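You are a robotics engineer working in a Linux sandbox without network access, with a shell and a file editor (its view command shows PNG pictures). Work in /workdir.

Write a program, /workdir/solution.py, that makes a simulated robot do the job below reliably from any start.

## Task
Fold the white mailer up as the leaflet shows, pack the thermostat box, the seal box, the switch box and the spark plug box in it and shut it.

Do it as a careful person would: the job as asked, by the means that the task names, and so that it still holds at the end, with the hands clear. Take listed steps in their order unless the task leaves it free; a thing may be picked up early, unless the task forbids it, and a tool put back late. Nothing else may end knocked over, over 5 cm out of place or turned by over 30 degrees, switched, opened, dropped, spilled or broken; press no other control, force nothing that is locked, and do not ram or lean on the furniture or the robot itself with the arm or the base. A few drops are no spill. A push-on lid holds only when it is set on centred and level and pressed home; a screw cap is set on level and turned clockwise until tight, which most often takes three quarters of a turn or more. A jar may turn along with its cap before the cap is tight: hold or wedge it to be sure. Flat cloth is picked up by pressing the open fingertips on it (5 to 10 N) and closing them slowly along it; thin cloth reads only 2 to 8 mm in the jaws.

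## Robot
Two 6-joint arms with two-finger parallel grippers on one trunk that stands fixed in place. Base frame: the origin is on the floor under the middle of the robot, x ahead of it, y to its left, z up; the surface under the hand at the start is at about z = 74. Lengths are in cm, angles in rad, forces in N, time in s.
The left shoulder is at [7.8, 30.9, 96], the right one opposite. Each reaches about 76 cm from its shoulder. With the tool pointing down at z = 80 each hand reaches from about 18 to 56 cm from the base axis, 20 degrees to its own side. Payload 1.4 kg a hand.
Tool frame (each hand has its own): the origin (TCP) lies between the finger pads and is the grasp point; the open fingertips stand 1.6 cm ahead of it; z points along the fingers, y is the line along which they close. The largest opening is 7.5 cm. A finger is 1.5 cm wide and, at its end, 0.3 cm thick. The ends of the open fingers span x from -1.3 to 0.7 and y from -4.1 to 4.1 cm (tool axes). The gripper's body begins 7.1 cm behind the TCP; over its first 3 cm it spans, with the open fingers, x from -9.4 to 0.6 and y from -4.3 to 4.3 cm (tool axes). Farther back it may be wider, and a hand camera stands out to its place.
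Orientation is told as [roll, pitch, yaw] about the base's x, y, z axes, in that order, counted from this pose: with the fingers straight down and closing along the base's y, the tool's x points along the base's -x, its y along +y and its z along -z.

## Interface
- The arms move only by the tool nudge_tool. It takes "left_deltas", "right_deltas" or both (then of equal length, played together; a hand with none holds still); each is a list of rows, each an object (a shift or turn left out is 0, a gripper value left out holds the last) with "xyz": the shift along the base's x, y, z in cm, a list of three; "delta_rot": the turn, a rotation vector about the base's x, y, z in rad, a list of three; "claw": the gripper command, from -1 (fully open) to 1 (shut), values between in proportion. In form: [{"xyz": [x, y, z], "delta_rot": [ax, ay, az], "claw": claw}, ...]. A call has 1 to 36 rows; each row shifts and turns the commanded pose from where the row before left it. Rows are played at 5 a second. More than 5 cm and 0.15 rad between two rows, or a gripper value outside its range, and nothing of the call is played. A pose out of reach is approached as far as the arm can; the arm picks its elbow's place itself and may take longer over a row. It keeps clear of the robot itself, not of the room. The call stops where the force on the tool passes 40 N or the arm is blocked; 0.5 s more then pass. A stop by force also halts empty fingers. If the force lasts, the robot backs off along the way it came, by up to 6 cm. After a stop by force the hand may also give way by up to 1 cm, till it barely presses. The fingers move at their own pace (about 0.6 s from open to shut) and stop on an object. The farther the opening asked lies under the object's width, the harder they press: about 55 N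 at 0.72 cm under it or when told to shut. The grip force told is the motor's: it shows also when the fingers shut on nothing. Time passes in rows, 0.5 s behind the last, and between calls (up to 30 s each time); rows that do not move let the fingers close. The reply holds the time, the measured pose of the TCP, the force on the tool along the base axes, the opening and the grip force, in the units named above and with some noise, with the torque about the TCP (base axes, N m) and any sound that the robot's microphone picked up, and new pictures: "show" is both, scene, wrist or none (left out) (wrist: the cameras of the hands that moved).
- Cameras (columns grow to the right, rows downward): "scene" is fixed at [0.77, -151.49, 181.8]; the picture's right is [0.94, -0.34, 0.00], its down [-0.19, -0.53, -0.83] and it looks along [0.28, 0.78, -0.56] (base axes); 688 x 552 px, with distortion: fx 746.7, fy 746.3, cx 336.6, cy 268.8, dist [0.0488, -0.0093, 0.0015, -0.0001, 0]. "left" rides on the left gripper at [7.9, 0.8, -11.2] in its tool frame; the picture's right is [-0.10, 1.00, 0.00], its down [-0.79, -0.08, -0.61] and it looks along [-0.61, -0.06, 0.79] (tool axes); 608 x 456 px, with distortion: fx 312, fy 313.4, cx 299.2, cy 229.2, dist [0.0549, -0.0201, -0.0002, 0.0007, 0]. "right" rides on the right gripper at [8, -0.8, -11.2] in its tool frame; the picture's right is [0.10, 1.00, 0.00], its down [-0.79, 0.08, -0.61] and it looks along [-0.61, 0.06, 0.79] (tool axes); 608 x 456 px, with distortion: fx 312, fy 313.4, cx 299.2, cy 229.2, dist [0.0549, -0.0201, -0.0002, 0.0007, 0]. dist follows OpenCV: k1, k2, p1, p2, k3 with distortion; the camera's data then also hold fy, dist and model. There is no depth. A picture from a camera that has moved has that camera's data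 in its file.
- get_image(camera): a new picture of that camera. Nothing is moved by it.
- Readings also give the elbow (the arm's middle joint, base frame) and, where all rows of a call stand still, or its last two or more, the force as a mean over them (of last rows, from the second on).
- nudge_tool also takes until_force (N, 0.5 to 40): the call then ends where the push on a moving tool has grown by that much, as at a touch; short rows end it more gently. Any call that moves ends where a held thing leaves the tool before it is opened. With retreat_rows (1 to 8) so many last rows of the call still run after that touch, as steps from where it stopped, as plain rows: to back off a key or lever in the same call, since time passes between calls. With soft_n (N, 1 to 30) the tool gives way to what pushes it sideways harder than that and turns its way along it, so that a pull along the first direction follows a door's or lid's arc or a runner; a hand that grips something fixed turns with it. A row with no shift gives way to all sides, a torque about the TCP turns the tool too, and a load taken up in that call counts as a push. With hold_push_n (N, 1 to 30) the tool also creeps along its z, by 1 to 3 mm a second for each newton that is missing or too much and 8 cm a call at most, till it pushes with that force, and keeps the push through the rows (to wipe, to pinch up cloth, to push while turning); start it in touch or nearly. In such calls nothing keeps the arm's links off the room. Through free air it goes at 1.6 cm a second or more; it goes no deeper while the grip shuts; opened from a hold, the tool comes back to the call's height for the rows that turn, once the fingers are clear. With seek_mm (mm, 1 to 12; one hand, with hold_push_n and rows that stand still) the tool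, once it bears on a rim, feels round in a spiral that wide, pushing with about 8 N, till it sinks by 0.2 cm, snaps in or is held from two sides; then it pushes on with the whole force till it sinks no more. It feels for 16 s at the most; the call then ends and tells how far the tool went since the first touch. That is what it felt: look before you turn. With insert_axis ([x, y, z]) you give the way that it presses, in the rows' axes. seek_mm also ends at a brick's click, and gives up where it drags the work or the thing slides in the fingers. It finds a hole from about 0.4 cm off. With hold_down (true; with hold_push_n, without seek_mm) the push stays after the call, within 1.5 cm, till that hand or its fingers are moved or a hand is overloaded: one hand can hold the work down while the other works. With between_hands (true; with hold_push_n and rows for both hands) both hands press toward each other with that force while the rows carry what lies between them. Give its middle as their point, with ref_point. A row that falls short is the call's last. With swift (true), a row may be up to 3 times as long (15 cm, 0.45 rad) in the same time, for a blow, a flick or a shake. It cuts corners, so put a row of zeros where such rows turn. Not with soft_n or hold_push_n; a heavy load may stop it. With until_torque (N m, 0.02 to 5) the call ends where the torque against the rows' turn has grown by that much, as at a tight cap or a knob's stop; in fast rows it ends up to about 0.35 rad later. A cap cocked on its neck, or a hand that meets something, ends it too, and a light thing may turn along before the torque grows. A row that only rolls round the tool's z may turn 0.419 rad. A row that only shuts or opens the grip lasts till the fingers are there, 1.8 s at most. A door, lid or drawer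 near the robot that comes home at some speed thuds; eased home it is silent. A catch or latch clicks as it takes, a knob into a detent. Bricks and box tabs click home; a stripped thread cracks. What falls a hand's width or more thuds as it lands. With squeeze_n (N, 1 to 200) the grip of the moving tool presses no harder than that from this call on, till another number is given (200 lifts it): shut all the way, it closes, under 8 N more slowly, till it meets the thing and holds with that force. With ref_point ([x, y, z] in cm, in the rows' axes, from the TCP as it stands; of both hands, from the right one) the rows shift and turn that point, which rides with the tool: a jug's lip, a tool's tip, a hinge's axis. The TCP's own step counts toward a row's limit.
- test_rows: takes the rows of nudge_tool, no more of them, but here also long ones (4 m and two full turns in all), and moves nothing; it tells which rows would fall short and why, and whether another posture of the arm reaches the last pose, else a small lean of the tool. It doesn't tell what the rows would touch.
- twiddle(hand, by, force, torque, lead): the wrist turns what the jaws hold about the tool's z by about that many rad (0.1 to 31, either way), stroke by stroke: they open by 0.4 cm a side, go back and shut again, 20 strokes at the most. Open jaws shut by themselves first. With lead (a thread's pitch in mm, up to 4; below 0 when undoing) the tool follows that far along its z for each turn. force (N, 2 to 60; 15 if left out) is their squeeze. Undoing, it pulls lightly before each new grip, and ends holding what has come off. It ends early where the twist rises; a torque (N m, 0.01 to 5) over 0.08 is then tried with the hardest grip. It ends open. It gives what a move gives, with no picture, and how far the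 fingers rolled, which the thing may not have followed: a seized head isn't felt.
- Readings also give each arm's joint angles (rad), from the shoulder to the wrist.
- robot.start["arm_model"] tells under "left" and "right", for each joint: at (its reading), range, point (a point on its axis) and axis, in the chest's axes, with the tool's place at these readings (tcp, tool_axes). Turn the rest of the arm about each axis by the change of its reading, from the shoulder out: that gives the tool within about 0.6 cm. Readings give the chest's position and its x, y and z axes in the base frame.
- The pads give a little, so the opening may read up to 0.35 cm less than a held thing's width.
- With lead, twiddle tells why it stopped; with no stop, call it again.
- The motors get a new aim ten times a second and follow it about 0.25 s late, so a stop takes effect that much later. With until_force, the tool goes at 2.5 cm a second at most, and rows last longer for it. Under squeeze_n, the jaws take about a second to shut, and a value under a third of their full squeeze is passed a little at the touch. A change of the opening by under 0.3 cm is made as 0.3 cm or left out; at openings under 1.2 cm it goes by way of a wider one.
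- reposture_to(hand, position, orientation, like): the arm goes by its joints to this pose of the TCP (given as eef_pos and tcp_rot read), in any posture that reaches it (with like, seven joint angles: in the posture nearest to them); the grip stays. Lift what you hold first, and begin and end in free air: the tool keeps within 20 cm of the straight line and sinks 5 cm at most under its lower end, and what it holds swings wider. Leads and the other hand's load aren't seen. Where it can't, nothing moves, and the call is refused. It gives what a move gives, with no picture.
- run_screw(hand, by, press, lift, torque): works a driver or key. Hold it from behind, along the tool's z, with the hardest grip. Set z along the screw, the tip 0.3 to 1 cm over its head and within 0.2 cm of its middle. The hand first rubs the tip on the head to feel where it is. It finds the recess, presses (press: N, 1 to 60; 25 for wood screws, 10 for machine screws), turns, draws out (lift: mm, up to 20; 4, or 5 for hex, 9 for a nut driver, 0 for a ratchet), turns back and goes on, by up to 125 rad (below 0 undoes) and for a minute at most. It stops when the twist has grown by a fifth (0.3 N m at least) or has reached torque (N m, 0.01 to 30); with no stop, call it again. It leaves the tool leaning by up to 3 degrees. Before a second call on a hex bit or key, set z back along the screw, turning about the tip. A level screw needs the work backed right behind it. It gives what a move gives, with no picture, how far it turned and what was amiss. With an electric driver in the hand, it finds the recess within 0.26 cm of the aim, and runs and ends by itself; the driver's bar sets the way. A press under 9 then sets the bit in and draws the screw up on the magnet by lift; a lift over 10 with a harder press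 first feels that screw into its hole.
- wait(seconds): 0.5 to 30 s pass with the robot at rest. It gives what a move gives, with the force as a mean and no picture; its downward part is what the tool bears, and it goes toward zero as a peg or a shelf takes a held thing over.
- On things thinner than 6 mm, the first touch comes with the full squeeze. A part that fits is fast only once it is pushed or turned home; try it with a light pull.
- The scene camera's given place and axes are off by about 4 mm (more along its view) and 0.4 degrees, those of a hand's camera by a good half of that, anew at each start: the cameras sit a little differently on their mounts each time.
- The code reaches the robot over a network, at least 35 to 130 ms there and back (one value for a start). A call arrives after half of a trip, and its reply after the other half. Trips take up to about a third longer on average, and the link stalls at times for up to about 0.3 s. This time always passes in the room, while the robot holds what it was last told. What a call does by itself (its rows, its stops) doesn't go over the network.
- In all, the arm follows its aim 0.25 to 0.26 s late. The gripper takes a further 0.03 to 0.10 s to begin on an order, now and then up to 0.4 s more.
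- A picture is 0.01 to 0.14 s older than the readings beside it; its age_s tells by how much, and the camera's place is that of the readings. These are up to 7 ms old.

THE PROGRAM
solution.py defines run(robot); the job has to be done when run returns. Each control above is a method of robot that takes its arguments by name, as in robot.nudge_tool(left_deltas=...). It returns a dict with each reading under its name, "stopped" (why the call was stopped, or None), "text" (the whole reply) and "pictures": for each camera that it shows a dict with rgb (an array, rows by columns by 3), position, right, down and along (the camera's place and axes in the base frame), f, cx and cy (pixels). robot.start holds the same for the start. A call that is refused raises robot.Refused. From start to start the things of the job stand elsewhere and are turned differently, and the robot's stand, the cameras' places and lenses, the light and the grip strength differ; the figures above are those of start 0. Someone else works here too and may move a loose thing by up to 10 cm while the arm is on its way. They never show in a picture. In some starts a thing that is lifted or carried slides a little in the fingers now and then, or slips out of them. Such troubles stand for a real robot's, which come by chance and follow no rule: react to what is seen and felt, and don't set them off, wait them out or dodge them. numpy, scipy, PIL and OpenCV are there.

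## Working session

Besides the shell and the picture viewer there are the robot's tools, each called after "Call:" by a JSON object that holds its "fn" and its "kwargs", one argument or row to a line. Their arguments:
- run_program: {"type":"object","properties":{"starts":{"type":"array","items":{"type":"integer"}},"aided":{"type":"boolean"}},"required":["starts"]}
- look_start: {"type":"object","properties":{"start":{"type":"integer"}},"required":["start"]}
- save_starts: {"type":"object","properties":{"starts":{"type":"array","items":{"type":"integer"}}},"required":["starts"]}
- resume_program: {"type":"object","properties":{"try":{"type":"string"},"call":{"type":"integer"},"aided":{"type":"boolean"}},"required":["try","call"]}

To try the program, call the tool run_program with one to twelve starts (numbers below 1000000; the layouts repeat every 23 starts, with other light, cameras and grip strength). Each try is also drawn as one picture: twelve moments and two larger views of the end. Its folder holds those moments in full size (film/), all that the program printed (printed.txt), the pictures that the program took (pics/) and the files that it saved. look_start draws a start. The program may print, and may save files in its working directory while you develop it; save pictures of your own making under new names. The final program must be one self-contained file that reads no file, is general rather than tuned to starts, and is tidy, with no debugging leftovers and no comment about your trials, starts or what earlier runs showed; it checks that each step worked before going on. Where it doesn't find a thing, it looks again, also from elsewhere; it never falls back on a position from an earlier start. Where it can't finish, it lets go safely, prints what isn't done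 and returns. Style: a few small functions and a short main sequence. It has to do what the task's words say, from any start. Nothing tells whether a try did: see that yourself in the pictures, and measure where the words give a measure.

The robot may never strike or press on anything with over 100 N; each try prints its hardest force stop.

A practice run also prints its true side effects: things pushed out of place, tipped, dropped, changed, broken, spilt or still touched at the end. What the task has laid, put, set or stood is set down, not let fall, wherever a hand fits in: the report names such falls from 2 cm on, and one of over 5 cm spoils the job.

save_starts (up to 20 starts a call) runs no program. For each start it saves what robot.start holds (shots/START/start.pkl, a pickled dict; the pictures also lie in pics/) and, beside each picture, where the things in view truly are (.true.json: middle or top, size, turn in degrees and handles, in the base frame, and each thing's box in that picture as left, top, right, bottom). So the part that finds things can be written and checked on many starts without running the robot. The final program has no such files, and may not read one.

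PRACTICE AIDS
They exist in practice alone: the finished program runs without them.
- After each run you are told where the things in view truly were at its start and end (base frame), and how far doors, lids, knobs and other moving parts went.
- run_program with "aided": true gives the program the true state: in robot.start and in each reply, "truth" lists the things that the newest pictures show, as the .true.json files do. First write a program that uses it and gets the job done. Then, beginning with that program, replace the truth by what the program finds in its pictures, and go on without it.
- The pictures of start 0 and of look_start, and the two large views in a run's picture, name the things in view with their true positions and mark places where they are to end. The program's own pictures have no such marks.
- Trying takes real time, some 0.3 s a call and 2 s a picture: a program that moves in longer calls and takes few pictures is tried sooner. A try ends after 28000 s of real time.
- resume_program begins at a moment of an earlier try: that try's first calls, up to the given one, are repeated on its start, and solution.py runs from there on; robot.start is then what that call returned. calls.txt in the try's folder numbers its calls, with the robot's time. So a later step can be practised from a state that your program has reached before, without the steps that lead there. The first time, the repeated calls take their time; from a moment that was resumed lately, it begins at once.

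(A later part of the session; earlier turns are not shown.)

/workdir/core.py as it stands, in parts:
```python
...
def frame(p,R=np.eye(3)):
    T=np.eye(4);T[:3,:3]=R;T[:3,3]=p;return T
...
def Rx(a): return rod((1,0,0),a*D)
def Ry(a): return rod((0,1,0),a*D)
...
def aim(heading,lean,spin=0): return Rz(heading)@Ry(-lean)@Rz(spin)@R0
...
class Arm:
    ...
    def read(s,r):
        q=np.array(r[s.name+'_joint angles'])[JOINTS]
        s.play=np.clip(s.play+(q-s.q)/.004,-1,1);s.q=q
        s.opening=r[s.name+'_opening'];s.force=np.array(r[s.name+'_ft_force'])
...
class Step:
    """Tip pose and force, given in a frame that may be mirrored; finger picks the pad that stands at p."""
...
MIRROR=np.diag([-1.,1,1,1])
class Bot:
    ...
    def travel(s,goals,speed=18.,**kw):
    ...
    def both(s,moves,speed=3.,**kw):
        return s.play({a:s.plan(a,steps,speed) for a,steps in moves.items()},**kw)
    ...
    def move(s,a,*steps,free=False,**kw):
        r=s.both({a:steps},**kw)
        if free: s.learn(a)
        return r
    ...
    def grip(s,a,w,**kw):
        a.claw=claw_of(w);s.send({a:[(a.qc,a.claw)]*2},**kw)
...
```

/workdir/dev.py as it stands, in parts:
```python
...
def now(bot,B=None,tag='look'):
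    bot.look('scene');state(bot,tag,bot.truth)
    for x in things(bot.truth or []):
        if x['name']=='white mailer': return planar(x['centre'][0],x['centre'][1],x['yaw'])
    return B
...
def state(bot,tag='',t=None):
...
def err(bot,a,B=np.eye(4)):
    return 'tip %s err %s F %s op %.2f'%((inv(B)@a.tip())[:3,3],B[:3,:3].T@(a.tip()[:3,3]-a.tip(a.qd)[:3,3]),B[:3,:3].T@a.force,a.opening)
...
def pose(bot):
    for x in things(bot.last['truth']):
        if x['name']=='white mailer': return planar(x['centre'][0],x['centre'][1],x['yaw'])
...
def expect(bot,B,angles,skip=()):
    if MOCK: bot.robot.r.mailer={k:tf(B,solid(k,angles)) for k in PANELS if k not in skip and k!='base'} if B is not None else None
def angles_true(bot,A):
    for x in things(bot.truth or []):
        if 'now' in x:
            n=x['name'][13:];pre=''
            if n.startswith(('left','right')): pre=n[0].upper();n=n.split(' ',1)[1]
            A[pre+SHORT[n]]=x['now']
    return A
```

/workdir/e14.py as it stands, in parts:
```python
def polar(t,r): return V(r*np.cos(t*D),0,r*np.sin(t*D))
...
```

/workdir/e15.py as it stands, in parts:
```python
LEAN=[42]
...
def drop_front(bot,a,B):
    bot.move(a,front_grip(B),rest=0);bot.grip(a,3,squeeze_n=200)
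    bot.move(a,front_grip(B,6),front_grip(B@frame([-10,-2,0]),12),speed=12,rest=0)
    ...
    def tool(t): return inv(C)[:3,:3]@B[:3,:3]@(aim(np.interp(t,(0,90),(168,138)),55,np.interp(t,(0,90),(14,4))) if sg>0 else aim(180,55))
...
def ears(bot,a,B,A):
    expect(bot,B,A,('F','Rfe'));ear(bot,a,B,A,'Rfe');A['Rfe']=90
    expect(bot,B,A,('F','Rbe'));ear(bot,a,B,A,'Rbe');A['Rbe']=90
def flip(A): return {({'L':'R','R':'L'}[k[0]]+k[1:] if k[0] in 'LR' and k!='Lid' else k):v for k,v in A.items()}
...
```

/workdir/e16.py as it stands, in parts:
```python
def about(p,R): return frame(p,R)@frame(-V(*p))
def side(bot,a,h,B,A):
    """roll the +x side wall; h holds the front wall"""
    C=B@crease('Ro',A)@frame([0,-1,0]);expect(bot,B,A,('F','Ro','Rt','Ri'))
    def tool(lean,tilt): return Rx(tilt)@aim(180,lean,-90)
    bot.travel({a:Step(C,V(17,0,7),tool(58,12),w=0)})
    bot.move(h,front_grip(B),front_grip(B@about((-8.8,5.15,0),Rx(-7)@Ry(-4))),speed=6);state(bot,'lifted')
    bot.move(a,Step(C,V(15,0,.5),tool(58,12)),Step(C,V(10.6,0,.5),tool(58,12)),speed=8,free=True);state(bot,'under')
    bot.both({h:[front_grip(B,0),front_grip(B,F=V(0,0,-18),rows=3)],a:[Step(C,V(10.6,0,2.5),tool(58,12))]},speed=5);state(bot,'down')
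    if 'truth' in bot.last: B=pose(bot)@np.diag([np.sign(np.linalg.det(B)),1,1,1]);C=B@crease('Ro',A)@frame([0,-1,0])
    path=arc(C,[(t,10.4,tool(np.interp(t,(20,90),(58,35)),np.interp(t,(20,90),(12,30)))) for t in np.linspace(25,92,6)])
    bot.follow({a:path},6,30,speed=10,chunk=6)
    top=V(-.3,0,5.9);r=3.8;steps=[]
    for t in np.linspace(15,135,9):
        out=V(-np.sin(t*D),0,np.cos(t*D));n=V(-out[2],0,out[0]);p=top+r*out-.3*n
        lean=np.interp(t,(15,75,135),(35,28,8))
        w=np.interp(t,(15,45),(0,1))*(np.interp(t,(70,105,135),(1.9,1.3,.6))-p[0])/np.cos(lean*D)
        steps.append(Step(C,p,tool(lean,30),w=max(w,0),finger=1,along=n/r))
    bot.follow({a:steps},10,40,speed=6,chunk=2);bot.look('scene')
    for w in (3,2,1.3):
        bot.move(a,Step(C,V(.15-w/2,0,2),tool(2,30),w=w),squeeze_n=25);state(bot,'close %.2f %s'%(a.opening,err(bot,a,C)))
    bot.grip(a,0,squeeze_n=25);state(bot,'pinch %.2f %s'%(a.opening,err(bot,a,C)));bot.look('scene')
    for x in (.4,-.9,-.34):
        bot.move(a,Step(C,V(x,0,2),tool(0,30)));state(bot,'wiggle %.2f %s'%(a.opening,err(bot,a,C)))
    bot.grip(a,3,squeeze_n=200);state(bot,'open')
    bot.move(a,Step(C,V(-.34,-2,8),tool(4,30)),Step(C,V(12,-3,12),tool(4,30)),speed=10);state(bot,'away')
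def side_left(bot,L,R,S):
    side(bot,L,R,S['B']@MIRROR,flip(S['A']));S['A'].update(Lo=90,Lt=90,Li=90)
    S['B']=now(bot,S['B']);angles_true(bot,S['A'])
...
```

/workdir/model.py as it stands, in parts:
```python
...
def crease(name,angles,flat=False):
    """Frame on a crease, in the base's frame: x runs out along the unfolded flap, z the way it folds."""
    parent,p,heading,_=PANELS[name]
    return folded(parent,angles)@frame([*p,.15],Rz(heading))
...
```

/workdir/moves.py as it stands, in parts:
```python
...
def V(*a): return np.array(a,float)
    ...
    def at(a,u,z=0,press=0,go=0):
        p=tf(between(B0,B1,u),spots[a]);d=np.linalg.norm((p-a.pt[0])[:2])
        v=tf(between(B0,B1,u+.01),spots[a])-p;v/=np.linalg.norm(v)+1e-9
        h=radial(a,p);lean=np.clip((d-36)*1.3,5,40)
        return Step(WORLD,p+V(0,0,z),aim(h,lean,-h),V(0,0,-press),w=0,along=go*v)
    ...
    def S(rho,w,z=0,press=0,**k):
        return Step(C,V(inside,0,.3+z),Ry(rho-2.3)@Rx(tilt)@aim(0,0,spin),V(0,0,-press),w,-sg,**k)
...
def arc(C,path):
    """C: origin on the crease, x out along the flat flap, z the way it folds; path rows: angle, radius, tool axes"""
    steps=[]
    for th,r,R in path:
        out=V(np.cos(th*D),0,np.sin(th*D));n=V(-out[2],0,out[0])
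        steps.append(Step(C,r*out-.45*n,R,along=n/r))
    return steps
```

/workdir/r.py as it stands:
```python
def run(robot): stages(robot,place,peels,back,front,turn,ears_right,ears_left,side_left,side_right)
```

```bash
cd /workdir && ./v1 side_left
```

```text
# side_left
lifted [40.9, -0.4, 75.4] yaw -90.0 tilt 9 B=67 F=88 Lbe=87 Rbe=83 Rfe=83 Ro=4
under [40.9, -0.5, 75.4] yaw -91.0 tilt 9 
down [40.4, -0.7] yaw -91.0 F=90 Li=6 Lo=13 
 l [-0.1 -0.01 10.78] e [0.19 0.01 -0.37] load 2.7 F [0.17 3.9 -0.5] Lo=86 
 l [-1.83 0.1 9.23] e [0.85 0.22 -0.43] load 3.3 F [2.45 -3.04 3.3] Lbe=90 Li=14 Lo=90 
 l [-1.32 0.81 7.28] e [0.55 -0.05 -0.54] load 5.4 F [1.65 -2.93 2.4] Lbe=92 
 l [-1.89 0.68 5.58] e [0.62 -0.08 -0.41] load 7.8 F [1.86 -2.13 2.6] Lbe=95 Li=20 
 l [-1.55 0.35 3.94] e [0.15 -0.08 -0.15] load 8.5 F [1.07 -1.82 2.9] Lbe=90 Li=50 Lo=87 
 l [-1.29 0.24 3.28] e [-0.01 -0.11 -0.09] load 8.7 F [1.47 -1.63 2.5] Lbe=88 Li=69 
close 3.02 tip [-1.32 0.49 2.79] err [0.03 0.49 0.79] F [4.14 -3.57 5.] op 3.02 
close 2.14 tip [-1.07 0.47 2.73] err [-0. 0.61 0.76] F [-0.4 0.01 5.] op 2.14 Lo=89 
close 1.87 tip [-0.83 0.55 2.71] err [-0.4 0.58 0.79] F [-1.77 1.73 0.7] op 1.87 
pinch 1.84 tip [-0.83 0.51 2.66] err [-0.4 0.53 0.74] F [-1.88 0.93 1.4] op 1.84 
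wiggle 1.67 tip [-0.66 0.43 2.6] err [-0.99 0.45 0.6] F [-3.77 1.97 -2.] op 1.67 
wiggle 1.49 tip [-0.65 0.51 2.68] err [0.03 0.31 0.57] F [4.64 -3.28 4.9] op 1.49 
wiggle 1.49 tip [-0.65 0.5 2.68] err [-0.29 0.52 0.68] F [0.19 -0.3 4.7] op 1.49 
open 
away Lo=51 
look B=67 F=90 Li=68 Lo=51 Rbe=83 Rfe=83
CHECKPOINT side_left 203
# side_right
grip 0.25
look [40.5, -0.7] yaw -92.0 B=67 F=88 Lbe=87 Lo=44 Rbe=83 Rfe=83
lifted [40.8, -0.5, 75.3] yaw -92.0 tilt 8 
under [40.7, -0.6, 75.3] yaw -92.0 tilt 8 
down [40.5, -0.1] yaw -92.0 F=90 Ri=5 Ro=10 Rt=5
 r [0.05 -0.05 10.65] e [0.03 0.05 -0.24] load 5.5 F [1.41 2.65 -0.6] Rbe=88 Rfe=89 Ro=86 Rt=7
 r [-1.82 -0.03 9.15] e [0.84 0.34 -0.35] load 2.5 F [2.48 -2.31 3.] Rbe=91 Ri=14 Ro=90 Rt=27
 r [-1.33 0.74 7.17] e [0.56 0.03 -0.43] load 3.6 F [1.28 -2.26 3.1] Rbe=93 Rt=49
 r [-1.8 0.59 5.49] e [0.53 0.01 -0.33] load 5.5 F [2.01 -3.13 3.9] Rbe=97 Ri=24 Rt=65
 r [-2.02 0.66 4.28] e [0.62 -0.39 -0.49] load 8.1 F [1.19 -2.56 3.] Ri=49 
 r [-1.52 0.68 3.48] e [0.22 -0.55 -0.28] load 9.3 F [1.96 -1.73 2.8] Rbe=92 Ri=73 Rt=62
close 2.99 tip [-1.31 0.76 2.75] err [0.04 0.76 0.75] F [3.99 -2.46 6.] op 2.99 Lfe=86 Rbe=89 Ri=93 Ro=88 Rt=58
close 2.12 tip [-0.92 0.79 2.7] err [0.07 0.88 0.69] F [1.57 -1.95 6.6] op 2.12 Ri=107 Rt=54
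close 1.64 tip [-0.72 0.86 2.78] err [-0.26 0.9 0.82] F [-2.33 0.82 2.6] op 1.64 Ri=114 Ro=90 Rt=52
pinch 1.46 tip [-0.6 0.8 2.7] err [-0.13 0.84 0.74] F [-0.98 -0.63 1.8] op 1.46 Ri=117 
wiggle 1.37 tip [-0.43 0.87 2.71] err [-0.79 0.88 0.71] F [-3.25 1.49 -1.] op 1.37 
wiggle 1.01 tip [-0.39 0.81 2.67] err [0.37 0.68 0.63] F [4.38 -2.25 4.3] op 1.01 Ri=124 
wiggle 1.01 tip [-0.4 0.8 2.66] err [-0.05 0.8 0.66] F [1.31 -0.25 3.7] op 1.01 
open Ri=108 Rt=42
away Rbe=83 Ri=69 Ro=52 Rt=34
look B=67 F=89 Lbe=87 Lfe=86 Lo=44 Rbe=83 Rfe=88 Ri=69 Ro=52 Rt=34
CHECKPOINT side_right 233
```

```bash
cd /workdir && python3 - <<'E'
s=open('/workdir/e16.py').read()
i=s.index("    for w in (3,2,1.3):");j=s.index("    bot.grip(a,3,squeeze_n=200)")
s=s[:i]+'''    for w,z in ((3,2.4),(2,2),(1.3,1.6)):
        bot.move(a,Step(C,V(.15-w/2,0,z),tool(2,30),w=w),squeeze_n=15,rest=0);state(bot,'close %.2f %s'%(a.opening,err(bot,a,C)))
    bot.grip(a,0,squeeze_n=15);state(bot,'pinch %.2f %s'%(a.opening,err(bot,a,C)))
    for x,P in ((-.34,10),(-.34,20),(.4,20),(-.9,20),(-.34,0)):
        bot.move(a,Step(C,V(x,0,2),tool(0,30),V(0,0,-P),rows=3));state(bot,'wiggle %.2f %s'%(a.opening,err(bot,a,C)))
'''+s[j:]
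s=s.replace("def side_left(","""def upright(bot,L,R,S):
    B=S['B']@MIRROR;R_=aim(168,55);expect(bot,None,{})
    bot.travel({L:Step(B,V(18,8,10),R_)})
    bot.move(L,*[Step(B,V(x,y,11),R_) for x,y in ((17,14),(11.3,14),(11.3,3.5))],speed=10);state(bot,'pushed')
    bot.move(L,*[Step(B,V(x,y,11),R_) for x,y in ((11.3,8),(18,8))],speed=10)
    S['B']=now(bot,S['B']);angles_true(bot,S['A'])
def side_left(""")
open('/workdir/e16.py','w').write(s)
E
sed -i 's/ears_left,/ears_left,upright,/' r.py
CK=runs/032_start9/ck_ears_left.pkl ./mk moves.py e14.py e15.py e16.py r.py | uniq | grep -E "call|arms|FAIL"
```

```text
call 181
time 89.80000000000004 calls 52
```

Call:
{"fn": "resume_program", "kwargs": {
  "try": "032_start9",
  "call": 181,
  "aided": true
}}

```text
start 9: the program ran to its end; ended at 423 s after 60 calls; force stops 0; side effects: parcel front is still touched; picture: runs/034_start9/film.png
truly, at the start (base frame, cm): white mailer middle [39.4, -4.5, 74.1], turned -91.0 degrees; thermostat box middle [35.1, 28.5, 75.3], turned 165.0 degrees; white mailer inside top [39.8, -4.5, 74.3], turned -91.0 degrees; seal box middle [52.8, 32.2, 74.9], turned -61.0 degrees; switch box middle [40.7, -30.8, 75.3], turned 60.0 degrees; spark plug box middle [45.7, -41.7, 75.1], turned 151.0 degrees; white mailer right front ear middle [31.3, -15.0, 74.1], turned to -0.0 degrees (shut 90.0, open 0.0); white mailer front wall middle [31.4, -4.3, 74.1], turned to 0.0 degrees (shut 90.0, open 0.0); white mailer right outer wall middle [39.2, -16.2, 74.1], turned to -0.0 degrees (shut 90.0, open 0.0); white mailer right wall top middle [39.1, -19.4, 74.1], turned to -0.0 degrees (shut 90.0, open 0.0); white mailer right inner wall middle [39.0, -22.6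, 74.1], turned to -0.0 degrees (shut 90.0, open 0.0); white mailer right back ear middle [47.1, -15.4, 74.1], turned to 0.0 degrees (shut 90.0, open 0.0); white mailer back wall middle [47.5, -4.7, 74.1], turned to -0.0 degrees (shut 90.0, open 0.0); white mailer left front ear middle [31.8, 6.5, 74.1], turned to -0.0 degrees (shut 90.0, open 0.0); white mailer left outer wall middle [39.7, 7.3, 74.1], turned to -0.0 degrees (shut 90.0, open 0.0); white mailer left wall top middle [39.8, 10.5, 74.1], turned to -0.0 degrees (shut 90.0, open 0.0)
truly, at the end (base frame, cm): white mailer middle [40.3, -0.1, 74.2], turned -91.0 degrees; thermostat box middle [33.0, 45.2, 75.3], turned 165.0 degrees; white mailer inside top [40.7, -0.2, 74.4], turned -91.0 degrees; switch box middle [32.9, -43.9, 75.3], turned 60.0 degrees; spark plug box middle [45.7, -41.7, 75.1], turned 151.0 degrees; white mailer front wall middle [35.1, 0.0, 77.1], turned to 89.5 degrees (shut 90.0, open 0.0); white mailer left front ear middle [37.5, 8.6, 76.9], turned to 85.9 degrees (shut 90.0, open 0.0); white mailer left inner wall middle [40.5, 10.6, 80.3], turned to 66.2 degrees (shut 90.0, open 0.0); white mailer left outer wall middle [40.5, 10.8, 76.1], turned to 43.4 degrees (shut 90.0, open 0.0); white mailer left back ear middle [43.9, 8.4, 77.2], turned to 87.3 degrees (shut 90.0, open 0.0); white mailer left wall top middle [40.6, 13.0, 78.5], turned to 38.5 degrees (shut 90.0, open 0.0); white mailer back wall middle [45.9, -0.3, 77.1], turned to 80.4 degrees (shut 90.0, open 0.0); white mailer right wall top middle [40.0, -12.5, 79.2], turned to 39.7 degrees (shut 90.0, open 0.0); white mailer right front ear middle [37.2, -8.6, 77.0], turned to 87.9 degrees (shut 90.0, open 0.0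); white mailer right inner wall middle [40.1, -9.9, 80.6], turned to 66.1 degrees (shut 90.0, open 0.0); white mailer lid middle [47.2, -0.2, 84.9], turned to 0.6 degrees (shut 90.0, open 0.0)
truly, parts that move: white mailer right front ear turns from 90 (shut) to 0 (open) degrees: -0 at the start, -0 to 90.1 on the way, 87.9 at the end; white mailer front wall turns from 90 (shut) to 0 (open) degrees: 0 at the start, 0 to 90.6 on the way, 89.5 at the end; white mailer right outer wall turns from 90 (shut) to 0 (open) degrees: -0 at the start, -0 to 90.4 on the way, 88.6 at the end; white mailer right wall top turns from 90 (shut) to 0 (open) degrees: -0 at the start, -0 to 76.9 on the way, 39.7 at the end; white mailer right inner wall turns from 90 (shut) to 0 (open) degrees: -0 at the start, -0 to 66.1 on the way, 66.1 at the end; white mailer right back ear turns from 90 (shut) to 0 (open) degrees: 0 at the start, 0 to 92.5 on the way, 89.1 at the end; white mailer back wall turns from 90 (shut) to 0 (open) degrees: -0 at the start, -0 to 92.7 on the way, 80.4 at the end; white mailer left front ear turns from 90 (shut) to 0 (open) degrees: -0 at the start, -0 to 90 on the way, 85.9 at the end
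```

```bash
cd /workdir && sed -i 's/if k in last and abs/if k in last and k[-1] not in "ti" and abs/' v1; ./v1 upright
```

```text
# upright
pushed [40.4, -0.3] yaw -90.0 tilt 1 B=93 F=91 Lbe=87 Lfe=86 Lid=3 Lw=5 Rbe=83 Rfe=83Traceback (most recent call last):
  File "<string>", line 11, in <module>
    if k in last and k[-1] not in ti and abs(last[k]-int(v))<2 and not l.startswith('look'): l=re.sub(r'\b%s=%s\b'%(k,v),'',l)
                                  ^^
NameError: name 'ti' is not defined
```

```bash
cd /workdir && sed -i "s/not in \"ti\"/not in 'ti'/" v1; ./v1 upright
```

```text
# upright
pushed [40.4, -0.3] yaw -90.0 tilt 1 B=93 F=91 Lbe=87 Lfe=86 Lid=3 Lw=5 Rbe=83 Rfe=83
look [40.4, -0.3] yaw -90.0 B=82 F=90 Lfe=86 Lid=1 Lw=2 Rbe=83 Rfe=83
CHECKPOINT upright 185
# side_left
lifted [41.0, -0.4, 75.4] yaw -91.0 tilt 8 B=80 F=88 Ro=4
under [40.9, -0.5, 75.4] yaw -91.0 tilt 8 
down [40.4, -0.7] yaw -91.0 F=90 Li=6 Lo=12 Lt=7 
 l [-0.36 -0.09 10.86] e [0.45 0.09 -0.45] load 0.0 F [0.36 3.69 -0.8] Lbe=89 Lfe=89 Li=7 Lo=86 Lt=8 
 l [-1.78 0.23 9.39] e [0.8 0.09 -0.59] load 4.8 F [2.25 -2.74 2.4] Li=14 Lo=90 Lt=23 
 l [-1.26 0.86 7.2] e [0.49 -0.1 -0.46] load 6.5 F [2.06 -2.44 2.4] Li=13 Lt=44 
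 l [-1.73 0.76 5.55] e [0.46 -0.16 -0.39] load 8.7 F [2.05 -2.84 3.3] Li=20 Lt=63 
 l [-1.38 0.44 3.84] e [-0.01 -0.17 -0.04] load 8.8 F [1.16 -2.02 3.2] Li=55 Lt=66 
 l [-1.15 0.32 3.37] e [-0.15 -0.19 -0.17] load 8.9 F [1.47 -1.53 2.2] Li=69 Lt=67 
close 2.99 tip [-1.4 0.37 2.85] err [-0.05 0.37 0.45] F [3.26 -2.06 4.1] op 2.99 Li=80 Lt=67 
close 1.96 tip [-0.99 0.33 2.48] err [0.11 0.49 0.46] F [-0.5 -0.09 3.6] op 1.96 Li=96 Lt=67 
close 1.19 tip [-0.47 0.45 1.99] err [-0.04 0.41 0.37] F [-0.42 -1.09 4.4] op 1.19 Li=110 Lt=67 
pinch 0.88 tip [-0.47 0.46 1.93] err [-0.03 0.42 0.31] F [-1.41 -0.78 7.3] op 0.88 Li=112 Lt=68 
wiggle 0.86 tip [-0.25 0.19 1.88] err [-0.07 0.1 -0.09] F [0.62 1.29 0.3] op 0.86 [40.3, -0.7] yaw -90.0 Li=113 Lt=67 
wiggle 0.86 tip [-0.22 -0.02 1.71] err [0.09 -0.04 -0.29] F [0.85 2.59 9.6] op 0.86 Li=112 Lt=68 
wiggle 0.86 tip [-0.05 -0.21 1.5] err [-0.31 -0.04 -0.39] F [-4.33 3.88 12.8] op 0.86 Li=112 Lt=67 
wiggle 0.86 tip [-0.21 -0.07 1.63] err [0.55 -0.24 -0.48] F [2.68 -0.95 19.8] op 0.86 Li=112 Lt=68 
wiggle 0.86 tip [-0.4 0.26 1.93] err [0.11 0.44 0.03] F [-3.14 3.36 -2.5] op 0.86 Li=113 Lt=67 
open Li=99 Lo=88 Lt=58 
away Lfe=86 Li=66 Lt=39 
look B=80 F=90 Lfe=86 Li=66 Lt=39 Rbe=83 Rfe=83
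CHECKPOINT side_left 208
# side_right
grip 0.25
look [40.3, -0.6] yaw -91.0 B=79 F=89 Lbe=87 Lfe=86 Li=70 Lo=45 Lt=40 Lw=1 Rfe=83
lifted [40.7, -0.4, 75.3] yaw -91.0 tilt 8 Li=68 Lt=39 
under [40.6, -0.5, 75.3] yaw -91.0 tilt 8 Li=68 Lt=39
down [40.3, 0.0] yaw -91.0 Li=66 Lo=43 Lt=39 Ri=5 Ro=10 Rt=5
 r [-0.15 -0.23 10.61] e [0.23 0.23 -0.2] load 1.7 F [-0.27 3.9 -0.9] Li=66 Rfe=89 Ri=6 Ro=87 Rt=7
 r [-1.75 0.05 9.26] e [0.76 0.26 -0.47] load 4.3 F [2.26 -3.56 2.2] Li=66 Rbe=90 Ri=14 Ro=90 Rt=27
 r [-1.35 0.66 7.21] e [0.58 0.11 -0.47] load 5.7 F [1.75 -2.67 2.3] [40.4, 0.0] yaw -91.0 Li=66 Ri=13 Rt=48
 r [-1.67 0.63 5.29] e [0.39 -0.03 -0.13] load 6.4 F [2.54 -2.16 2.5] Li=66 Rbe=92 Ri=29 Rt=64
 r [-1.77 0.65 4.09] e [0.38 -0.38 -0.3] load 8.1 F [1.35 -2.78 3.2] Li=66 Rbe=89 Ri=42 Ro=87 Rt=77
 r [-1.31 0.63 3.39] e [0.01 -0.5 -0.19] load 8.6 F [0.74 -2.19 2.2] Li=66 Ri=64 Rt=74
close 2.90 tip [-1.23 0.74 2.94] err [0.12 0.73 0.54] F [4.05 -2.63 3.6] op 2.90 Li=66 Lt=39 Rt=72
 >> ['stopped in row 2 (right hand): the held thing left the tool; the commanded pose is now the measured one']
 forces [-0.8 1.2 2.] [-2. 0.4 1.8]
close 1.91 tip [-0.8 0.69 2.65] err [0.17 0.79 0.64] F [0.81 -0.79 4.7] op 1.91 Li=66 Lt=39 Ro=89 Rt=69
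 >> ['stopped in row 2 (right hand): the held thing left the tool; the commanded pose is now the measured one']
 forces [-0.4 1.1 1.] [-1.4 -0.8 1.4]
close 1.19 tip [-0.52 0.73 2.36] err [-0.02 0.73 0.76] F [0.83 -1.59 4.2] op 1.19 Li=66 Lt=39 Rt=68
pinch 0.88 tip [-0.43 0.78 2.37] err [0.09 0.8 0.77] F [0.34 -2.39 8.3] op 0.88 Li=66 Lt=39 Rt=69
wiggle 0.86 tip [-0.3 0.53 2.28] err [-0.1 0.42 0.29] F [1.59 0.63 3.5] op 0.86 [40.3, 0.0] yaw -91.0 Li=66 Lt=39 Rt=68
wiggle 0.86 tip [-0.2 0.29 2.09] err [0.14 0.29 0.09] F [2.09 0.84 15.8] op 0.86 B=81 Li=66 Lt=39 Rt=68
wiggle 0.86 tip [0.05 0.15 1.94] err [-0.24 0.27 -0.02] F [-2.64 2.15 16.4] op 0.86 Li=66 Lt=39 Rt=68
wiggle 0.86 tip [-0.22 0.28 1.99] err [0.57 0.17 -0.04] F [3.44 -2.24 23.1] op 0.86 Li=66 Lt=39 Rt=69
wiggle 0.86 tip [-0.39 0.69 2.39] err [0.05 0.81 0.43] F [-2.06 3.16 -0.7] op 0.86 Li=66 Lt=39 Rt=68
open Li=66 Lt=39 Rt=62
away [40.3, -0.1] yaw -91.0 Li=66 Lt=38 Rt=40
look B=80 F=90 Lbe=87 Lfe=86 Li=66 Lo=43 Lt=38 Lw=1 Rfe=88 Ri=66 Rt=40
CHECKPOINT side_right 241
```

```bash
cd /workdir && python3 - <<'E'
s=open('/workdir/e16.py').read()
i=s.index("    path=arc(C,[(t,10.4");j=s.index("    bot.grip(a,3,squeeze_n=200)")
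s=s[:i]+'''    def at(p,lean,w,F=(0,0,0),tilt=30): return Step(C,p,tool(lean,tilt),F,w=w,finger=1)
    def go(tag,*steps,**kw): bot.move(a,*steps,rest=0,**kw);state(bot,'%s %.2f %s'%(tag,a.opening,err(bot,a,C)))
    go('up',*[at(polar(t,10.4-u*2.5)-polar(t+90,.4),58-28*u,3.4*u*u,polar(t+90,1),12+18*u) for u,t in zip(np.linspace(0,1,6),np.linspace(25,92,6))],speed=10)
    top=V(0,0,5.81)
    for ts in ((110,130,150),(170,185,195)):
        go('top',*[at(top+polar(t,2.1)-polar(t+90,np.interp(t,(90,180),(.4,.3))),np.interp(t,(90,195),(30,15)),3.3,polar(t+90,3.5)) for t in ts],speed=4)
    go('down',at(V(-2.15,0,4.2),10,3,V(1,0,-4)),speed=4)
    go('down',at(V(-2,0,3),5,2.5,V(0,0,-4)),speed=4)
    go('down',at(V(-1.5,0,2.2),2,1.75,V(0,0,-6)),speed=3,squeeze_n=15)
    go('down',at(V(-1.1,0,1.6),0,1.3,V(0,0,-8)),speed=3)
    go('down',at(V(-.8,0,1.2),0,.7,V(0,0,-12)),speed=3)
    bot.grip(a,0,squeeze_n=15);state(bot,'pinch %.2f %s'%(a.opening,err(bot,a,C)))
    for x,P in ((-.34,20),(-.34,0)):
        bot.move(a,Step(C,V(x,0,1.5),tool(0,30),V(0,0,-P),rows=3));state(bot,'wiggle %.2f %s'%(a.opening,err(bot,a,C)))
'''+s[j:]
open('/workdir/e16.py','w').write(s)
E
CK=runs/034_start9/ck_upright.pkl ./mk moves.py e14.py e15.py e16.py r.py | uniq | grep -E "call|arms|FAIL"
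```

```text
call 185
time 71.4 calls 41
```

Call:
{"fn": "resume_program", "kwargs": {
  "try": "034_start9",
  "call": 185,
  "aided": true
}}

```text
start 9: the program ran to its end; ended at 388 s after 29 calls; force stops 1, the hardest at 40 N; side effects: parcel front is still touched; picture: runs/035_start9/film.png
truly, at the start (base frame, cm): white mailer middle [39.4, -4.5, 74.1], turned -91.0 degrees; thermostat box middle [35.1, 28.5, 75.3], turned 165.0 degrees; white mailer inside top [39.8, -4.5, 74.3], turned -91.0 degrees; seal box middle [52.8, 32.2, 74.9], turned -61.0 degrees; switch box middle [40.7, -30.8, 75.3], turned 60.0 degrees; spark plug box middle [45.7, -41.7, 75.1], turned 151.0 degrees; white mailer right front ear middle [31.3, -15.0, 74.1], turned to -0.0 degrees (shut 90.0, open 0.0); white mailer front wall middle [31.4, -4.3, 74.1], turned to 0.0 degrees (shut 90.0, open 0.0); white mailer right outer wall middle [39.2, -16.2, 74.1], turned to -0.0 degrees (shut 90.0, open 0.0); white mailer right wall top middle [39.1, -19.4, 74.1], turned to -0.0 degrees (shut 90.0, open 0.0); white mailer right inner wall middle [39.0, -22.6, 74.1], turned to -0.0 degrees (shut 90.0, open 0.0); white mailer right back ear middle [47.1, -15.4, 74.1], turned to 0.0 degrees (shut 90.0, open 0.0); white mailer back wall middle [47.5, -4.7, 74.1], turned to -0.0 degrees (shut 90.0, open 0.0); white mailer left front ear middle [31.8, 6.5, 74.1], turned to -0.0 degrees (shut 90.0, open 0.0); white mailer left outer wall middle [39.7, 7.3, 74.1], turned to -0.0 degrees (shut 90.0, open 0.0); white mailer left wall top middle [39.8, 10.5, 74.1], turned to -0.0 degrees (shut 90.0, open 0.0)
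truly, at the end (base frame, cm): white mailer middle [40.7, -0.6, 75.2], turned -92.0 degrees; thermostat box middle [33.0, 45.2, 75.3], turned 165.0 degrees; white mailer inside top [41.1, -0.6, 75.3], turned -92.0 degrees; switch box middle [32.9, -43.9, 75.3], turned 60.0 degrees; spark plug box middle [45.7, -41.7, 75.1], turned 151.0 degrees; white mailer front wall middle [35.9, -0.2, 78.7], turned to 88.4 degrees (shut 90.0, open 0.0); white mailer left front ear middle [38.4, 8.3, 77.9], turned to 85.9 degrees (shut 90.0, open 0.0); white mailer right inner wall middle [40.2, -18.7, 76.3], turned to -0.0 degrees (shut 90.0, open 0.0); white mailer left inner wall middle [41.8, 10.3, 80.9], turned to 63.7 degrees (shut 90.0, open 0.0); white mailer left outer wall middle [41.3, 10.4, 76.7], turned to 45.0 degrees (shut 90.0, open 0.0); white mailer right wall top middle [40.3, -15.5, 76.1], turned to 0.1 degrees (shut 90.0, open 0.0); white mailer left back ear middle [44.8, 8.0, 77.5], turned to 87.3 degrees (shut 90.0, open 0.0); white mailer left wall top middle [41.6, 12.6, 79.0], turned to 38.9 degrees (shut 90.0, open 0.0); white mailer back wall middle [46.8, -0.6, 77.4], turned to 78.4 degrees (shut 90.0, open 0.0); white mailer right outer wall middle [40.4, -12.3, 75.9], turned to 0.6 degrees (shut 90.0, open 0.0); white mailer right front ear middle [37.8, -9.1, 78.9], turned to 82.6 degrees (shut 90.0, open 0.0)
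truly, parts that move: white mailer right front ear turns from 90 (shut) to 0 (open) degrees: -0 at the start, -0 to 82.6 on the way, 82.6 at the end; white mailer front wall turns from 90 (shut) to 0 (open) degrees: 0 at the start, 0 to 90.6 on the way, 88.4 at the end; white mailer right outer wall turns from 90 (shut) to 0 (open) degrees: -0 at the start, -0 to 3.7 on the way, 0.6 at the end; white mailer right wall top turns from 90 (shut) to 0 (open) degrees: -0 at the start, -0 to 0.1 on the way, 0.1 at the end; white mailer right inner wall turns from 90 (shut) to 0 (open) degrees: -0 at the start, -0 to -0 on the way, -0 at the end; white mailer right back ear turns from 90 (shut) to 0 (open) degrees: 0 at the start, 0 to 82.8 on the way, 82.8 at the end; white mailer back wall turns from 90 (shut) to 0 (open) degrees: -0 at the start, -0 to 92.7 on the way, 78.4 at the end; white mailer left front ear turns from 90 (shut) to 0 (open) degrees: -0 at the start, -0 to 90.2 on the way, 85.9 at the end
FAIL short
```

```bash
cd /workdir && ./v1 side_left
```

```text
# side_left
lifted [41.0, -0.4, 75.4] yaw -91.0 tilt 8 B=80 F=88 Lfe=86 Rbe=83 Rfe=83 Ro=4
under [40.9, -0.5, 75.4] yaw -91.0 tilt 8 Lbe=87 
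down [40.4, -0.7] yaw -90.0 F=90 Li=6 Lo=12 Lt=7 
up 3.37 tip [1.17 0.18 7.79] err [-0.38 -0.17 0.62] F [1. 3.4 -1.1] op 3.37 Lbe=90 Lfe=90 Li=5 Lo=90 Lt=7 Lw=2 
top 3.37 tip [-0.35 0.22 6.77] err [-0.21 -0.13 0.02] F [3.8 -2.2 3.4] op 3.37 Li=12 Lt=46 
top 3.38 tip [-0.66 0.11 5.45] err [-0.15 -0.1 0.26] F [1.6 -2.7 5.] op 3.38 Li=31 Lt=66 
down 2.99 tip [-0.68 0.06 3.85] err [-0.01 -0.07 -0.13] F [0.5 -1.3 3.5] op 2.99 Li=76 Lt=67 
down 2.41 tip [-0.92 -0.47 2.37] err [-0.17 -0.52 -0.54] F [0.9 -0.9 2.3] op 2.41 Li=92 Lt=66 
down 1.91 tip [-0.44 -1.11 1.07] err [0.19 -1.12 -1.1] F [0.5 -1. 2.6] op 1.91 Li=104 Lt=68 
down 1.35 tip [-0.36 -0.96 0.71] err [0.09 -0.95 -0.89] F [1.6 0.1 5.4] op 1.35 Li=108 Lt=68 
down 0.88 tip [-0.27 -0.96 0.62] err [0.18 -0.95 -0.58] F [-1. 0.5 12.] op 0.88 Li=111 Lt=69 
pinch 0.88 tip [-0.27 -0.96 0.62] err [0.18 -0.95 -0.58] F [-0.2 1.3 12.9] op 0.88 Li=111 Lt=69 
wiggle 0.90 tip [-0.02 -1.29 0.45] err [0.39 -1.22 -1.] F [-3.3 5.8 11.9] op 0.90 [40.3, -0.7] yaw -90.0 Li=111 Lt=69 
wiggle 0.90 tip [-0.28 -0.92 0.68] err [0.14 -0.79 -0.75] F [-3.5 2.5 -5.2] op 0.90 Li=111 Lt=69 
open Li=103 Lt=60 
away Lfe=86 Li=64 Lt=39 
look B=80 F=89 Lfe=86 Li=64 Lt=39 Rbe=83 Rfe=83
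CHECKPOINT side_left 203
# side_right
grip 0.25
look [40.5, -0.7] yaw -91.0 B=79 F=88 Lbe=87 Lfe=86 Li=64 Lo=45 Lt=39 Lw=1 Rfe=83
lifted [40.8, -0.6, 75.2] yaw -92.0 tilt 8 Li=64 Lt=39 
 >> ['stops so far: 1, the hardest at 40 N', 'stopped in row 8 (right hand): the force on the tool passed its limit at 40 N (the readings are from after the stop); the co
FAIL short
```

```bash
cd /workdir && ls runs/035_start9/film | tail -1; tail -4 runs/035_start9/calls.txt; python3 -c "
import cv2,glob
f=sorted(glob.glob('runs/035_start9/film/*'))[-1];im=cv2.imread(f);print(im.shape);cv2.imwrite('pics/a.png',im)"
```

```text
11_388s.png
211 380.3 s get_image
212 384.3 s nudge_tool
213 385.9 s nudge_tool
214 388.1 s nudge_tool
(400, 640, 3)
```

View /workdir/pics/a.png

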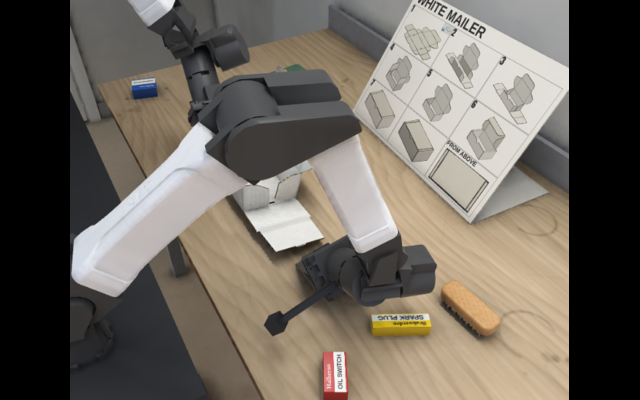

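```bash
cd /workdir && python3 - <<'E'
s=open('/workdir/e16.py').read()
i=s.index("    def at(p,lean,w");j=s.index("    bot.grip(a,3,squeeze_n=200)")
body=s[i:j].replace("(0,0,-4)),speed=4)\n    go('down',at(V(-1.5,0,2.2),2,1.75,V(0,0,-6))","(0,0,-2)),speed=4)\n    go('down',at(V(-1.5,0,2.4),2,1.75,V(0,0,-2))").replace("V(-1.1,0,1.6),0,1.3,V(0,0,-8)","V(-1.1,0,2),0,1.3,V(0,0,-4)").replace("V(-.8,0,1.2),0,.7,V(0,0,-12)","V(-.8,0,1.5),0,.7,V(0,0,-8)")
new='''def about(p,R): return frame(p,R)@frame(-V(*p))
def ear_grip(B,y=1.3,z=.45,**k): return Step(B,V(8.49,y,z),Rx(42)@aim(180,0,-90),**k)
def wall_grip(B,y=-1,z=1.2,**k): return Step(B,V(8.49,y,z),Rx(30)@aim(180,0,-90),**k)
def pin_ears(bot,a,B,A):
    expect(bot,B,A,('F','Rbe','Rfe'))
    bot.travel({a:ear_grip(B,-3,9,w=4)})
    for y,z,z1 in ((2.3,3,1),(1.3,1.6,.45)):
        bot.move(a,ear_grip(B,y,z,w=3),speed=6,free=True)
        bot.grip(a,0,squeeze_n=6);state(bot,'light %.2f %s'%(a.opening,err(bot,a,B)))
        bot.move(a,ear_grip(B,y-.2,z1),speed=3,rest=0);state(bot,'drag %.2f %s'%(a.opening,err(bot,a,B)))
        if z1>.5: bot.grip(a,3)
    bot.move(a,ear_grip(B,F=V(0,0,-16),rows=3));bot.grip(a,0,squeeze_n=40);state(bot,'pinned %.2f %s'%(a.opening,err(bot,a,B)))
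def side(bot,a,h,B,A,grip):
    """roll the +x side wall; h holds the other side"""
    C=B@crease('Ro',A)@frame([0,-1,0]);expect(bot,B,A,('F','Ro','Rt','Ri','Lo','Lt','Li','Lfe','Lbe'))
    def tool(lean,tilt): return Rx(tilt)@aim(180,lean,-90)
    bot.travel({a:Step(C,V(17,0,7),tool(56,12),w=0)})
    bot.move(h,grip(B@MIRROR),grip(B@about((-8.8,0,0),Ry(-7.5))@frame([0,0,.3])@MIRROR),speed=6);state(bot,'lifted '+err(bot,h,B))
    bot.move(a,Step(C,V(15,0,1.3),tool(56,12)),Step(C,V(10.6,0,1.2),tool(56,12)),speed=7,free=True);state(bot,'under')
    bot.both({h:[grip(B@MIRROR),grip(B@MIRROR,F=V(0,0,-16),rows=3)],a:[Step(C,V(10.6,0,3),tool(56,12))]},speed=5);state(bot,'down '+err(bot,h,B))
    if 'truth' in bot.last: B=pose(bot)@np.diag([np.sign(np.linalg.det(B)),1,1,1]);C=B@crease('Ro',A)@frame([0,-1,0])
'''+body+'''def unpinch(bot,a,B,grip):
    bot.move(a,grip(B),rest=0);bot.grip(a,3,squeeze_n=200);state(bot,'open')
    bot.move(a,grip(B,-3,8),grip(B@frame([10,0,0]),-4,12),speed=10);state(bot,'away')
def pin(bot,L,R,S):
    B=S['B'];A=S['A'];pin_ears(bot,R,B,A);A['B']=90;expect(bot,B,A,('F','Rbe','Rfe'))
    LEAN[0]=28;drop_front(bot,L,B);S['B']=now(bot,B);angles_true(bot,A)
def ears_left(bot,L,R,S):
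    B=S['B'];A=flip(S['A']);ears(bot,L,B@MIRROR,A)
    S['B']=now(bot,B);S['A']=angles_true(bot,flip(A))
def side_left(bot,L,R,S):
    side(bot,L,R,S['B']@MIRROR,flip(S['A']),ear_grip);S['A'].update(Lo=90,Lt=90,Li=90)
    S['B']=now(bot,S['B']);angles_true(bot,S['A'])
def side_right(bot,L,R,S):
    B=S['B'];A=S['A'];bot.grip(L,0,squeeze_n=40)
    unpinch(bot,R,B,ear_grip)
    B=now(bot,B)
    side(bot,R,L,B,A,wall_grip);A.update(Ro=90,Rt=90,Ri=90)
    B=now(bot,B)
    unpinch(bot,R,B,wall_grip);unpinch(bot,L,B@MIRROR,wall_grip)
    S['B']=now(bot,B);angles_true(bot,A)
'''
open('/workdir/e16.py','w').write(new)
E
echo "def run(robot): stages(robot,place,peels,back,front,turn,ears_right,pin,ears_left,side_left,side_right)" > r.py
CK=runs/032_start9/ck_ears_right.pkl ./mk moves.py e14.py e15.py e16.py r.py | uniq | cut -c1-150
```

```text
call 149
   MOCK ['pin_ears:500', 'pin:530'] {'r Ro': (0.2, 'f0-1')}
   MOCK ['grip:186', 'pin_ears:501', 'pin:530'] {'r Ro': (0.2, 'f0-1')}
   MOCK ['pin_ears:500', 'pin:530'] {'r Ro': (0.1, 'f0-1')}
   MOCK ['pin_ears:502', 'pin:530'] {'r Ro': (0.1, 'f0-1')}
   MOCK ['grip:186', 'pin_ears:502', 'pin:530'] {'r Ro': (0.1, 'f0-1')}
   MOCK ['drop_front:458', 'pin:531'] {'arms': (0.5, 'f4+1', 'm5'), 'r Ro': (0.1, 'f0-1')}
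   MOCK ['grip:186', 'drop_front:458', 'pin:531'] {'arms': (0.6, 'f3+1', 'm5'), 'r Ro': (0.1, 'f0-1')}
   MOCK ['drop_front:459', 'pin:531'] {'r Ro': (0.1, 'f0-1')}
   MOCK ['ear:475', 'ears:480', 'ears_left:533'] {'r Lfe': (0.0, 'f2-1'), 'r Lbe': (0.0, 'f0-1'), 'r Lo': (0.1, 'f0-1')}
   MOCK ['ear:476', 'ears:480', 'ears_left:533'] {'r Lfe': (0.0, 'f2-1'), 'r Lbe': (0.0, 'f0-1'), 'r Lo': (0.1, 'f0-1')}
   MOCK ['sweep:396', 'ear:477', 'ears:480', 'ears_left:533'] {'r Lfe': (0.0, 'f2-1'), 'r Lbe': (0.0, 'f0-1'), 'r Lo': (0.1, 'f0-1')}
   MOCK ['ear:478', 'ears:480', 'ears_left:533'] {'r Lfe': (0.0, 'f2-1'), 'r Lbe': (0.0, 'f0-1'), 'r Lo': (0.1, 'f0-1')}
   MOCK ['ear:475', 'ears:481', 'ears_left:533'] {'r Lfe': (0.0, 'f2-1'), 'r Lbe': (0.0, 'f0-1'), 'r Lo': (0.1, 'f0-1')}
   MOCK ['ear:476', 'ears:481', 'ears_left:533'] {'r Lfe': (0.0, 'f2-1'), 'r Lbe': (0.0, 'f0-1'), 'r Lo': (0.1, 'f0-1'), 'l Rw': (0.0, 'f3-1')}
   MOCK ['sweep:396', 'ear:477', 'ears:481', 'ears_left:533'] {'l Rw': (0.0, 'f3+1'), 'r Lfe': (0.0, 'f2-1'), 'r Lbe': (0.0, 'f0-1'), 'r Lo': (0.1, 'f
   MOCK ['sweep:396', 'ear:477', 'ears:481', 'ears_left:533'] {'r Lfe': (0.0, 'f2-1'), 'r Lbe': (0.0, 'f0-1'), 'r Lo': (0.1, 'f0-1')}
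   MOCK ['sweep:396', 'ear:477', 'ears:481', 'ears_left:533'] {'l Rfe': (0.0, 'f1-1'), 'r Lfe': (0.0, 'f2-1'), 'r Lbe': (0.0, 'f0-1'), 'r Lo': (0.1, '
   MOCK ['sweep:396', 'ear:477', 'ears:481', 'ears_left:533'] {'r Lfe': (0.0, 'f2-1'), 'r Lbe': (0.0, 'f0-1'), 'r Lo': (0.1, 'f0-1')}
   MOCK ['ear:478', 'ears:481', 'ears_left:533'] {'r Lfe': (0.0, 'f2-1'), 'r Lbe': (0.0, 'f0-1'), 'r Lo': (0.1, 'f0-1')}
   MOCK ['go:513', 'side:517', 'side_left:536'] {'l T': (0.4, 'f3-1'), 'l Lid': (0.5, 'f3-1')}
   MOCK ['go:513', 'side:518', 'side_left:536'] {'l Rw': (0.4, 'f3+1')}
   MOCK ['go:513', 'side:519', 'side_left:536'] {'l Rfe': (0.3, 'f0+1')}
   MOCK ['go:513', 'side:520', 'side_left:536'] {'l Rfe': (0.1, 'f0+1')}
   MOCK ['go:513', 'side:521', 'side_left:536'] {'l Rfe': (0.0, 'f2+1'), 'l Rbe': (0.5, 'f0+1')}
   MOCK ['go:513', 'side:522', 'side_left:536'] {'l Rfe': (0.0, 'f1+1'), 'l Rbe': (0.3, 'f0+1')}
   MOCK ['grip:186', 'side:523', 'side_left:536'] {'l Rfe': (0.0, 'f1+1'), 'l Rbe': (0.3, 'f0+1')}
   MOCK ['side:525', 'side_left:536'] {'l Rfe': (0.0, 'f1+1'), 'l Rbe': (0.3, 'f0+1')}
   MOCK ['grip:186', 'side_right:539'] {'l Rfe': (0.0, 'f1+1'), 'l Rbe': (0.3, 'f0+1')}
   MOCK ['unpinch:527', 'side_right:540'] {'l Rfe': (0.0, 'f1+1'), 'l Rbe': (0.3, 'f0+1')}
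   MOCK ['grip:186', 'unpinch:527', 'side_right:540'] {'l Rfe': (0.0, 'f1+1'), 'l Rbe': (0.3, 'f0+1')}
   MOCK ['unpinch:528', 'side_right:540'] {'l Rfe': (0.0, 'f1+1'), 'l Rbe': (0.3, 'f0+1')}
   MOCK ['go:513', 'side:517', 'side_right:542'] {'r T': (0.3, 'f3+1'), 'r Lid': (0.5, 'f4+1')}
   MOCK ['go:513', 'side:518', 'side_right:542'] {'r Rfe': (0.2, 'f0-1'), 'r Rw': (0.3, 'f4-1')}
   MOCK ['go:513', 'side:519', 'side_right:542'] {'r Rfe': (0.0, 'f0-1'), 'r Rbe': (0.4, 'f0-1')}
   MOCK ['go:513', 'side:520', 'side_right:542'] {'r Rfe': (0.0, 'f0-1'), 'r Rbe': (0.4, 'f0-1')}
   MOCK ['go:513', 'side:521', 'side_right:542'] {'r Rfe': (0.0, 'f1-1'), 'r Rbe': (0.3, 'f0-1')}
   MOCK ['go:513', 'side:522', 'side_right:542'] {'r Rfe': (0.0, 'f1-1'), 'r Rbe': (0.2, 'f1-1')}
   MOCK ['grip:186', 'side:523', 'side_right:542'] {'r Rfe': (0.0, 'f1-1'), 'r Rbe': (0.2, 'f1-1')}
   MOCK ['side:525', 'side_right:542'] {'r Rfe': (0.0, 'f1-1'), 'r Rbe': (0.2, 'f1-1')}
   MOCK ['unpinch:527', 'side_right:544'] {'r Rfe': (0.0, 'f1-1'), 'r Rbe': (0.0, 'f1-1')}
time 118.80000000000001 calls 73
```

```bash
cd /workdir && sed -i "s/B=S\['B'\];A=S\['A'\];pin_ears(bot,R,B,A)/B=S['B'];A=S['A'];LEAN[0]=28;bot.move(L,front_grip(B,F=V(0,0,-3)));pin_ears(bot,R,B,A)/" e16.py && sed -i 's/grep -E "MOCK|FAIL|time"/grep -E "${MG:-arms|body|table|unreach}|FAIL|time|Error" | uniq | cut -c1-160/' mk && CK=runs/032_start9/ck_ears_right.pkl ./mk moves.py e14.py e15.py e16.py r.py
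```

```text
call 149
   MOCK ['drop_front:458', 'pin:531'] {'arms': (-0.3, 'f3+1', 'm5'), 'r Ro': (0.1, 'f0-1')}
   MOCK ['grip:186', 'drop_front:458', 'pin:531'] {'arms': (0.2, 'f4-1', 'm5'), 'r Ro': (0.1, 'f0-1')}
time 119.8 calls 74
```

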